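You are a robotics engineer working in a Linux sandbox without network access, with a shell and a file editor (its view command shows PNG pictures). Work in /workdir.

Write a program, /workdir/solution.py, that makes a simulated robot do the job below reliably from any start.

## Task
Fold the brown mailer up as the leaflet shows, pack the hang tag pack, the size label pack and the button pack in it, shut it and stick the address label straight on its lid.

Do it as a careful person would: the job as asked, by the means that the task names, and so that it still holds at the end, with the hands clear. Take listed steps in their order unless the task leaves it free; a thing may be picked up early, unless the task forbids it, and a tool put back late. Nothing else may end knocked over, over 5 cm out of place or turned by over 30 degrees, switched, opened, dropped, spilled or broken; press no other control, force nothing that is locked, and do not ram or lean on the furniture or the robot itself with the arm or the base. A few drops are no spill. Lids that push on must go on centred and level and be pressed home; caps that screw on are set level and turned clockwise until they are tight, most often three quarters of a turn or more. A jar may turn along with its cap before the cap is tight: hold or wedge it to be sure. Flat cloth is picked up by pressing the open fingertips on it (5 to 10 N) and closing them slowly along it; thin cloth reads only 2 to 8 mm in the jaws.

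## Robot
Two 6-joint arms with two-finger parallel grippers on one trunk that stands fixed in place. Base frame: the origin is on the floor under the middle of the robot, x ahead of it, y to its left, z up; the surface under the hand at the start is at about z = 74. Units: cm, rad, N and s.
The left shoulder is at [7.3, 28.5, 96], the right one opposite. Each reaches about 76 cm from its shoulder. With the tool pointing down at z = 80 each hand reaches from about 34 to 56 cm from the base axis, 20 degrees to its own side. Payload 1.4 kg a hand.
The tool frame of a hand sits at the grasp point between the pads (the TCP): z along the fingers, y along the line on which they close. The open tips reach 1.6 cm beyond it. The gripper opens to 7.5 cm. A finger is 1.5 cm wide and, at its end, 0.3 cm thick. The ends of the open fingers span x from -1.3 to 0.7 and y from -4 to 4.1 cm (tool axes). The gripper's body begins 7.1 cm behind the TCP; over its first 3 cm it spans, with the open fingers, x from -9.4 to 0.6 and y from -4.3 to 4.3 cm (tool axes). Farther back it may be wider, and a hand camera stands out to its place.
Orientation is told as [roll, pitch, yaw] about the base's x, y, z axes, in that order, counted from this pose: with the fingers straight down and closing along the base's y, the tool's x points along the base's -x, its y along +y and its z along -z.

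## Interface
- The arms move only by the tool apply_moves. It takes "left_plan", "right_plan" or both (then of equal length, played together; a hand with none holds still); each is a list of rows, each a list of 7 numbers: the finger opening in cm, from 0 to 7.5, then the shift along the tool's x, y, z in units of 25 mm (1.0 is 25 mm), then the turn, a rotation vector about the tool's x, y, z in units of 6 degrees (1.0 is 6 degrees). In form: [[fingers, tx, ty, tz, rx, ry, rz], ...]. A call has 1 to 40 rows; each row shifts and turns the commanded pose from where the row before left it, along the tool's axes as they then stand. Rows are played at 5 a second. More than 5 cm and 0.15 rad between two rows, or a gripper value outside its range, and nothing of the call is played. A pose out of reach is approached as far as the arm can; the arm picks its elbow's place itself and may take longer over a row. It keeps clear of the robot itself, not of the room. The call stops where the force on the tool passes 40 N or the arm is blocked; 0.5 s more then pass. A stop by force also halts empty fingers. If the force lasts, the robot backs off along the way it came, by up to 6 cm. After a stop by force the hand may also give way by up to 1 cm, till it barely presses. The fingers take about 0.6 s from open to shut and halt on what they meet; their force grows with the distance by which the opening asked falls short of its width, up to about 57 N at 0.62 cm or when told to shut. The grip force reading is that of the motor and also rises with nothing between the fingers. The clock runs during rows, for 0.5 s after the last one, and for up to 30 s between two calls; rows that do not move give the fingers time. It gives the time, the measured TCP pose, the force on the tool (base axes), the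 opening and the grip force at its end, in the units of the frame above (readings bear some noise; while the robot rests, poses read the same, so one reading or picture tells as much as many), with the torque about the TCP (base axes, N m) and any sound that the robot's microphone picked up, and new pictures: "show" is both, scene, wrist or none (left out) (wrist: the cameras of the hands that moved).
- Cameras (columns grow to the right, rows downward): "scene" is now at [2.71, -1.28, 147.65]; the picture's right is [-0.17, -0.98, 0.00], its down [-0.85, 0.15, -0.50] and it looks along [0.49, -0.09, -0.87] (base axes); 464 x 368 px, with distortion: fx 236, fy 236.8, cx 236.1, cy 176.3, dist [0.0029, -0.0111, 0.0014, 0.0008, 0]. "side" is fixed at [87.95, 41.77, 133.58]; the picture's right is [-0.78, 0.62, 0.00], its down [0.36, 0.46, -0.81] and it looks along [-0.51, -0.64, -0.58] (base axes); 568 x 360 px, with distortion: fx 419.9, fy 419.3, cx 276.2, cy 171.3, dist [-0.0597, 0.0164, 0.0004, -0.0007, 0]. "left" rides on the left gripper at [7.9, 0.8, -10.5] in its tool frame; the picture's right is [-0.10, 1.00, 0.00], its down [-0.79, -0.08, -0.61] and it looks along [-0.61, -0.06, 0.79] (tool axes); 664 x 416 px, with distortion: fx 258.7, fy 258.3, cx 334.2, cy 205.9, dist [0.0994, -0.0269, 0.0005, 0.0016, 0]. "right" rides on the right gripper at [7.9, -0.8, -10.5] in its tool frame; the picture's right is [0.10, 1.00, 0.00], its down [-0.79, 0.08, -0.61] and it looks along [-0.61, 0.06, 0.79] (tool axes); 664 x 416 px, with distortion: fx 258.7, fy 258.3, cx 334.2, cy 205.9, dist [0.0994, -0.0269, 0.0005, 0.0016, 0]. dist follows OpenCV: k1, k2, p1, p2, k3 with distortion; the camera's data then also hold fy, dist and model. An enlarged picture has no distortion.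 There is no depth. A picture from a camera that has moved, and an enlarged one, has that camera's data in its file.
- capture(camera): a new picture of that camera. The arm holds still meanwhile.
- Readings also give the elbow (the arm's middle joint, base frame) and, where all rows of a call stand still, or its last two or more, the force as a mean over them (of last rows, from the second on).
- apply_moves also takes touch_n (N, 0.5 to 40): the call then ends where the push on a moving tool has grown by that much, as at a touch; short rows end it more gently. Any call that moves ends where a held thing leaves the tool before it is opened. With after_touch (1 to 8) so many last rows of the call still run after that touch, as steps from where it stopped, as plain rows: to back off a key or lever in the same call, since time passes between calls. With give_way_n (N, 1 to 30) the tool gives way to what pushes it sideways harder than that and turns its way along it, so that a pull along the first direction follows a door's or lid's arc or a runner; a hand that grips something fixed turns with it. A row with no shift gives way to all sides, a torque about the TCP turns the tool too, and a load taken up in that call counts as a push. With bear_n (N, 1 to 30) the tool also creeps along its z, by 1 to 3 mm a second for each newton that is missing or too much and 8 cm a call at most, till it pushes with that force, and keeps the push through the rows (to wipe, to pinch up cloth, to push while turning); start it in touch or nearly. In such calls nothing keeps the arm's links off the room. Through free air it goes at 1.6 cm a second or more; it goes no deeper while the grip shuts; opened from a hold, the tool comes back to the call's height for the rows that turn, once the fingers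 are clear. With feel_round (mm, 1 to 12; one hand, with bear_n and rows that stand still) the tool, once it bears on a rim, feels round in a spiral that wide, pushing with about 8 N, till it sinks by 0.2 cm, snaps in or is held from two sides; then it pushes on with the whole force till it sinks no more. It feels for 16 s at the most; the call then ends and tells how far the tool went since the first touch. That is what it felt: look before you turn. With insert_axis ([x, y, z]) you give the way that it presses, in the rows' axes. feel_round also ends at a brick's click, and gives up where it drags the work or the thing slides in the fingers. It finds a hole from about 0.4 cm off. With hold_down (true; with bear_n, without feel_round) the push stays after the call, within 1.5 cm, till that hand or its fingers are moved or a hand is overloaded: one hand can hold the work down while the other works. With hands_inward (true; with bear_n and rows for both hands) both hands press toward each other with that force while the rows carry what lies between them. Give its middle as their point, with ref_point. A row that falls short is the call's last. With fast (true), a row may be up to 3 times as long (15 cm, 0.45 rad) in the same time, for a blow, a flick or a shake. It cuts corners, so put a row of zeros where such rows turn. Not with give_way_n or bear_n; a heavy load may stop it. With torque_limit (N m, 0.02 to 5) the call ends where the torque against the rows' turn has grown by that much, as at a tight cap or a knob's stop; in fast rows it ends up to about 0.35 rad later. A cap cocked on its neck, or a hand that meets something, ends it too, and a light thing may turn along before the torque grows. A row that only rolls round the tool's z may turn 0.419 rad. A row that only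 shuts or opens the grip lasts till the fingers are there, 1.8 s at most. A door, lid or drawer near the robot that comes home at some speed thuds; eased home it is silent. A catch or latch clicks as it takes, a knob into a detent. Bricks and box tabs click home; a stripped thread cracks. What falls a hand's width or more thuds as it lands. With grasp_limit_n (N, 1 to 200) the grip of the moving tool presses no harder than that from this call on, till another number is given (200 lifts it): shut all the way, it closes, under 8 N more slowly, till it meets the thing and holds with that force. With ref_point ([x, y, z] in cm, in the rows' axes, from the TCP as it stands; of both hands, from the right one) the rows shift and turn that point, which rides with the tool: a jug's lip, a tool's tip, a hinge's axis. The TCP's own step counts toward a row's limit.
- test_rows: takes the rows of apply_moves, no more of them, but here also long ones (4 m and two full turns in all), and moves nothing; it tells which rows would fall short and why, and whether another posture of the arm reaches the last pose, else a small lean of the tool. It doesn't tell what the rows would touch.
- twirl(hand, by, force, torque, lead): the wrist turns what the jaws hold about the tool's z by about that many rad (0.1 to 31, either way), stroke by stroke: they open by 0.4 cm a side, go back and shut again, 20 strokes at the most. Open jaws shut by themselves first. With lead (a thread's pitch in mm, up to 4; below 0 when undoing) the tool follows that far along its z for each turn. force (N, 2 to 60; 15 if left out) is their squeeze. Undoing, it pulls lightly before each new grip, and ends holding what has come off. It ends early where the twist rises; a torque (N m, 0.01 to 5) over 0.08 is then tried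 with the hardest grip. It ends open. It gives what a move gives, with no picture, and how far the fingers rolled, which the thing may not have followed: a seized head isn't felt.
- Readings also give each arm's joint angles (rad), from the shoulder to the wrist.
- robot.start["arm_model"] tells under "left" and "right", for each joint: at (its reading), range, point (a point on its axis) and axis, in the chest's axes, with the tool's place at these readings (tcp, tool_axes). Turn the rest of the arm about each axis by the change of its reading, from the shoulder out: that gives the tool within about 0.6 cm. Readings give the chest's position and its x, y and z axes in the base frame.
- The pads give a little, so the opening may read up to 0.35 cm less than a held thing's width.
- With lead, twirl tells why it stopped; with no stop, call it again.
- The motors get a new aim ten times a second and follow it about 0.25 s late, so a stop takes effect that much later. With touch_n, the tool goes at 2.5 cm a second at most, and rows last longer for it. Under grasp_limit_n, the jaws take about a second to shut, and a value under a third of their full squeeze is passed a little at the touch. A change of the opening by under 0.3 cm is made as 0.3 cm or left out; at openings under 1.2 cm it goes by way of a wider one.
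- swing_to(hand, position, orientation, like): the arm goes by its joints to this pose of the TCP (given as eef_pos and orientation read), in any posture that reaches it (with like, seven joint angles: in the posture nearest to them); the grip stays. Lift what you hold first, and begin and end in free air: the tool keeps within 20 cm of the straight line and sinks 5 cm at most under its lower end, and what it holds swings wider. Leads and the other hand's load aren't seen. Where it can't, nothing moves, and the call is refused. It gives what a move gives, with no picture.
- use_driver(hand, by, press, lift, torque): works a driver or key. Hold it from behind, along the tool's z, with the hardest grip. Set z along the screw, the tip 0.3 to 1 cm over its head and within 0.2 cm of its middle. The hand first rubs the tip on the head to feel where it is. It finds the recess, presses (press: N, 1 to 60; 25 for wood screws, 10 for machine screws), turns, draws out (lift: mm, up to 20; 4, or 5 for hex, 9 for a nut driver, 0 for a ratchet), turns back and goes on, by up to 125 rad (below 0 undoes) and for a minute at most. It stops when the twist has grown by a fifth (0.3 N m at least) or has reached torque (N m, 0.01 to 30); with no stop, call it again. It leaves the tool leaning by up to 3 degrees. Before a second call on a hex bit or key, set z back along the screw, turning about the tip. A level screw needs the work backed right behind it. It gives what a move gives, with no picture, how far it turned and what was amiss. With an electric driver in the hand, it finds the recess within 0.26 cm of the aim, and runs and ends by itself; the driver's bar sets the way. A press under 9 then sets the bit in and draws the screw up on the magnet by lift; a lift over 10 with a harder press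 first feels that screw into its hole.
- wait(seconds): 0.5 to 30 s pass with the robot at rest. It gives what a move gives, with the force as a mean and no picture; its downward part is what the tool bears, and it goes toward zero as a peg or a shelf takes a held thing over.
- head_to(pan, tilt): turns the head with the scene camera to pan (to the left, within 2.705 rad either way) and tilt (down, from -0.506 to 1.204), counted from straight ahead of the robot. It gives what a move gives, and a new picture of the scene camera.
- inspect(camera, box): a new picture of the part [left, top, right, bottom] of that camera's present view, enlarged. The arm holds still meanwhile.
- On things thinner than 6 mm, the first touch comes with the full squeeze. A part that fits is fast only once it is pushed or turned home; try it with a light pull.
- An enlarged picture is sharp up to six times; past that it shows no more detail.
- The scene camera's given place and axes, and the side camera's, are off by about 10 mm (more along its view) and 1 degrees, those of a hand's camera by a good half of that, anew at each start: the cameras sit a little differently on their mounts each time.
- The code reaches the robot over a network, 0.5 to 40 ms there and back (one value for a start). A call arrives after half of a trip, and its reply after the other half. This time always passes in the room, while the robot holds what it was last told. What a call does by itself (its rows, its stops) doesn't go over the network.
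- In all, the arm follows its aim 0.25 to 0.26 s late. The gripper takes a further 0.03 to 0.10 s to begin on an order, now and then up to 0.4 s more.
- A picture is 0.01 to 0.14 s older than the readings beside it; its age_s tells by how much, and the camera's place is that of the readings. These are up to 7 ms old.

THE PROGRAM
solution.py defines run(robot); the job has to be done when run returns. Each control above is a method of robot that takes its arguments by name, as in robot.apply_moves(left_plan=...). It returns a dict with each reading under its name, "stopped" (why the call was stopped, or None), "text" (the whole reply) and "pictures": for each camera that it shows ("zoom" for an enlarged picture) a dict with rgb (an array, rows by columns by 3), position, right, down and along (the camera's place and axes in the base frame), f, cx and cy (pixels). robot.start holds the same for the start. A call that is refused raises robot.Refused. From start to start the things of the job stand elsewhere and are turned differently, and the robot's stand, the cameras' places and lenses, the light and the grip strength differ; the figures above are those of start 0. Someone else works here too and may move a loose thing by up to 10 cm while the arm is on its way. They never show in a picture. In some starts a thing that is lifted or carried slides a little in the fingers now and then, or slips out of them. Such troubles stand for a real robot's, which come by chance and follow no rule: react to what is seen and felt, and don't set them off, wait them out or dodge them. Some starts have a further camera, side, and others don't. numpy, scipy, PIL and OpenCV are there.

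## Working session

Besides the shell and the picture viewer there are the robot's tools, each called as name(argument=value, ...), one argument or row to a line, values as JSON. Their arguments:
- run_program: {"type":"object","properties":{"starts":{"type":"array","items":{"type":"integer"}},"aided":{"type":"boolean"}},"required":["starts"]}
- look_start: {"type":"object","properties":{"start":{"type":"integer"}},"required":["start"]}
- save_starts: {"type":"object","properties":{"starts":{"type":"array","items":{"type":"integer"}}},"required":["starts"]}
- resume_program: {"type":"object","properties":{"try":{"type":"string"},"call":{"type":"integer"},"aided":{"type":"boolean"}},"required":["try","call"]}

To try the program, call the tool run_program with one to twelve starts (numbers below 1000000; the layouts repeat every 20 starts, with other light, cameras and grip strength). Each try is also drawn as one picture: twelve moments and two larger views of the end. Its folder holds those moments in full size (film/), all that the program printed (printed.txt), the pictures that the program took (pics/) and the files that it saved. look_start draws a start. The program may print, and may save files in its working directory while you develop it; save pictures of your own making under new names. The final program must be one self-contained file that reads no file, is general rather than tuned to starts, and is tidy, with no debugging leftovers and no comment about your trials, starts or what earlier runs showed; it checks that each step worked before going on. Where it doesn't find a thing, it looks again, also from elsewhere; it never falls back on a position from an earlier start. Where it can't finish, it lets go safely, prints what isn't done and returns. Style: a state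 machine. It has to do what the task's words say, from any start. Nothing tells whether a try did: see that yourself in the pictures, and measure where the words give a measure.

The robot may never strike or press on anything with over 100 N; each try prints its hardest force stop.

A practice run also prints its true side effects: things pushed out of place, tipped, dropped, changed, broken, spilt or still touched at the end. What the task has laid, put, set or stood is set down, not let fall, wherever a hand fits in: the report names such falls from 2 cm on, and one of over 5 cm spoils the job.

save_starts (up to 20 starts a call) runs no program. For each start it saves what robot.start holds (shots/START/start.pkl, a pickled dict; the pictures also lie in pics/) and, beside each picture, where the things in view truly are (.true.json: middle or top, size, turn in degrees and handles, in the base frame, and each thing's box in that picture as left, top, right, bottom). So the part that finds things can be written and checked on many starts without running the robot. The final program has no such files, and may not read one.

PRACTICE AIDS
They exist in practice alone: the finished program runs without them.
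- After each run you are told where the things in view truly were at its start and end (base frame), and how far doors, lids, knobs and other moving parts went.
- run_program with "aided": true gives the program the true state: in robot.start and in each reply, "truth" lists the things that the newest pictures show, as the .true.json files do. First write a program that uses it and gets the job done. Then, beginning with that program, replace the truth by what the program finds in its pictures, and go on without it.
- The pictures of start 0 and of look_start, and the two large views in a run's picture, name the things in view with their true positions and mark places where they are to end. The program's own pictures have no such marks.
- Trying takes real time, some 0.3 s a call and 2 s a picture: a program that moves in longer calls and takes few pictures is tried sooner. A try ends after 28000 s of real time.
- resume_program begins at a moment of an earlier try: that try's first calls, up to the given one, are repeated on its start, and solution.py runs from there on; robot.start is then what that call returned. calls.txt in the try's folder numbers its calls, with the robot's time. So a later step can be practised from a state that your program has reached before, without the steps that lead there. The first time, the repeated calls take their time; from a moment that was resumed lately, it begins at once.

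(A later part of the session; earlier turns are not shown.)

```bash
cd /workdir && ls && wc -l p*.py
```

```text
Z.pkl
__pycache__
aid.py
b.sh
bounds.py
chk.py
ck2.py
clr.py
clr2.py
design.py
dev.py
dry.py
e1.py
e2.py
e3.py
e4.py
e5.py
e6.py
ed.py
gen.py
geom.py
kin.py
lg.py
lg2.py
lib.py
mk.sh
mon.py
off.py
old
outl.pkl
p1_core.py
p2_see.py
p2b_track.py
p3_bench.py
p4_fold.py
p5_job.py
pics
poses.py
runs
s12.py
shots
sil.py
sim2.py
sl.sh
solution.py
start0
t.py
t1.py
t10.py
t11.py
t12.py
t13.py
t14.py
t15.py
t16.py
t17.py
t18.py
t19.py
t2.py
t20.py
t21.py
t22.py
t23.py
t3.py
t4.py
t5.py
t6.py
t7.py
t8.py
t9.py
tab.py
topv.py
v
v0.py
v1.py
x.py
x2.py
x_flat.py
x_gather.py
x_label.py
x_roll.py
xfull.py
xp.py
   380 p1_core.py
   404 p2_see.py
   195 p2b_track.py
   295 p3_bench.py
   495 p4_fold.py
   595 p5_job.py
     1 poses.py
  2365 total
```

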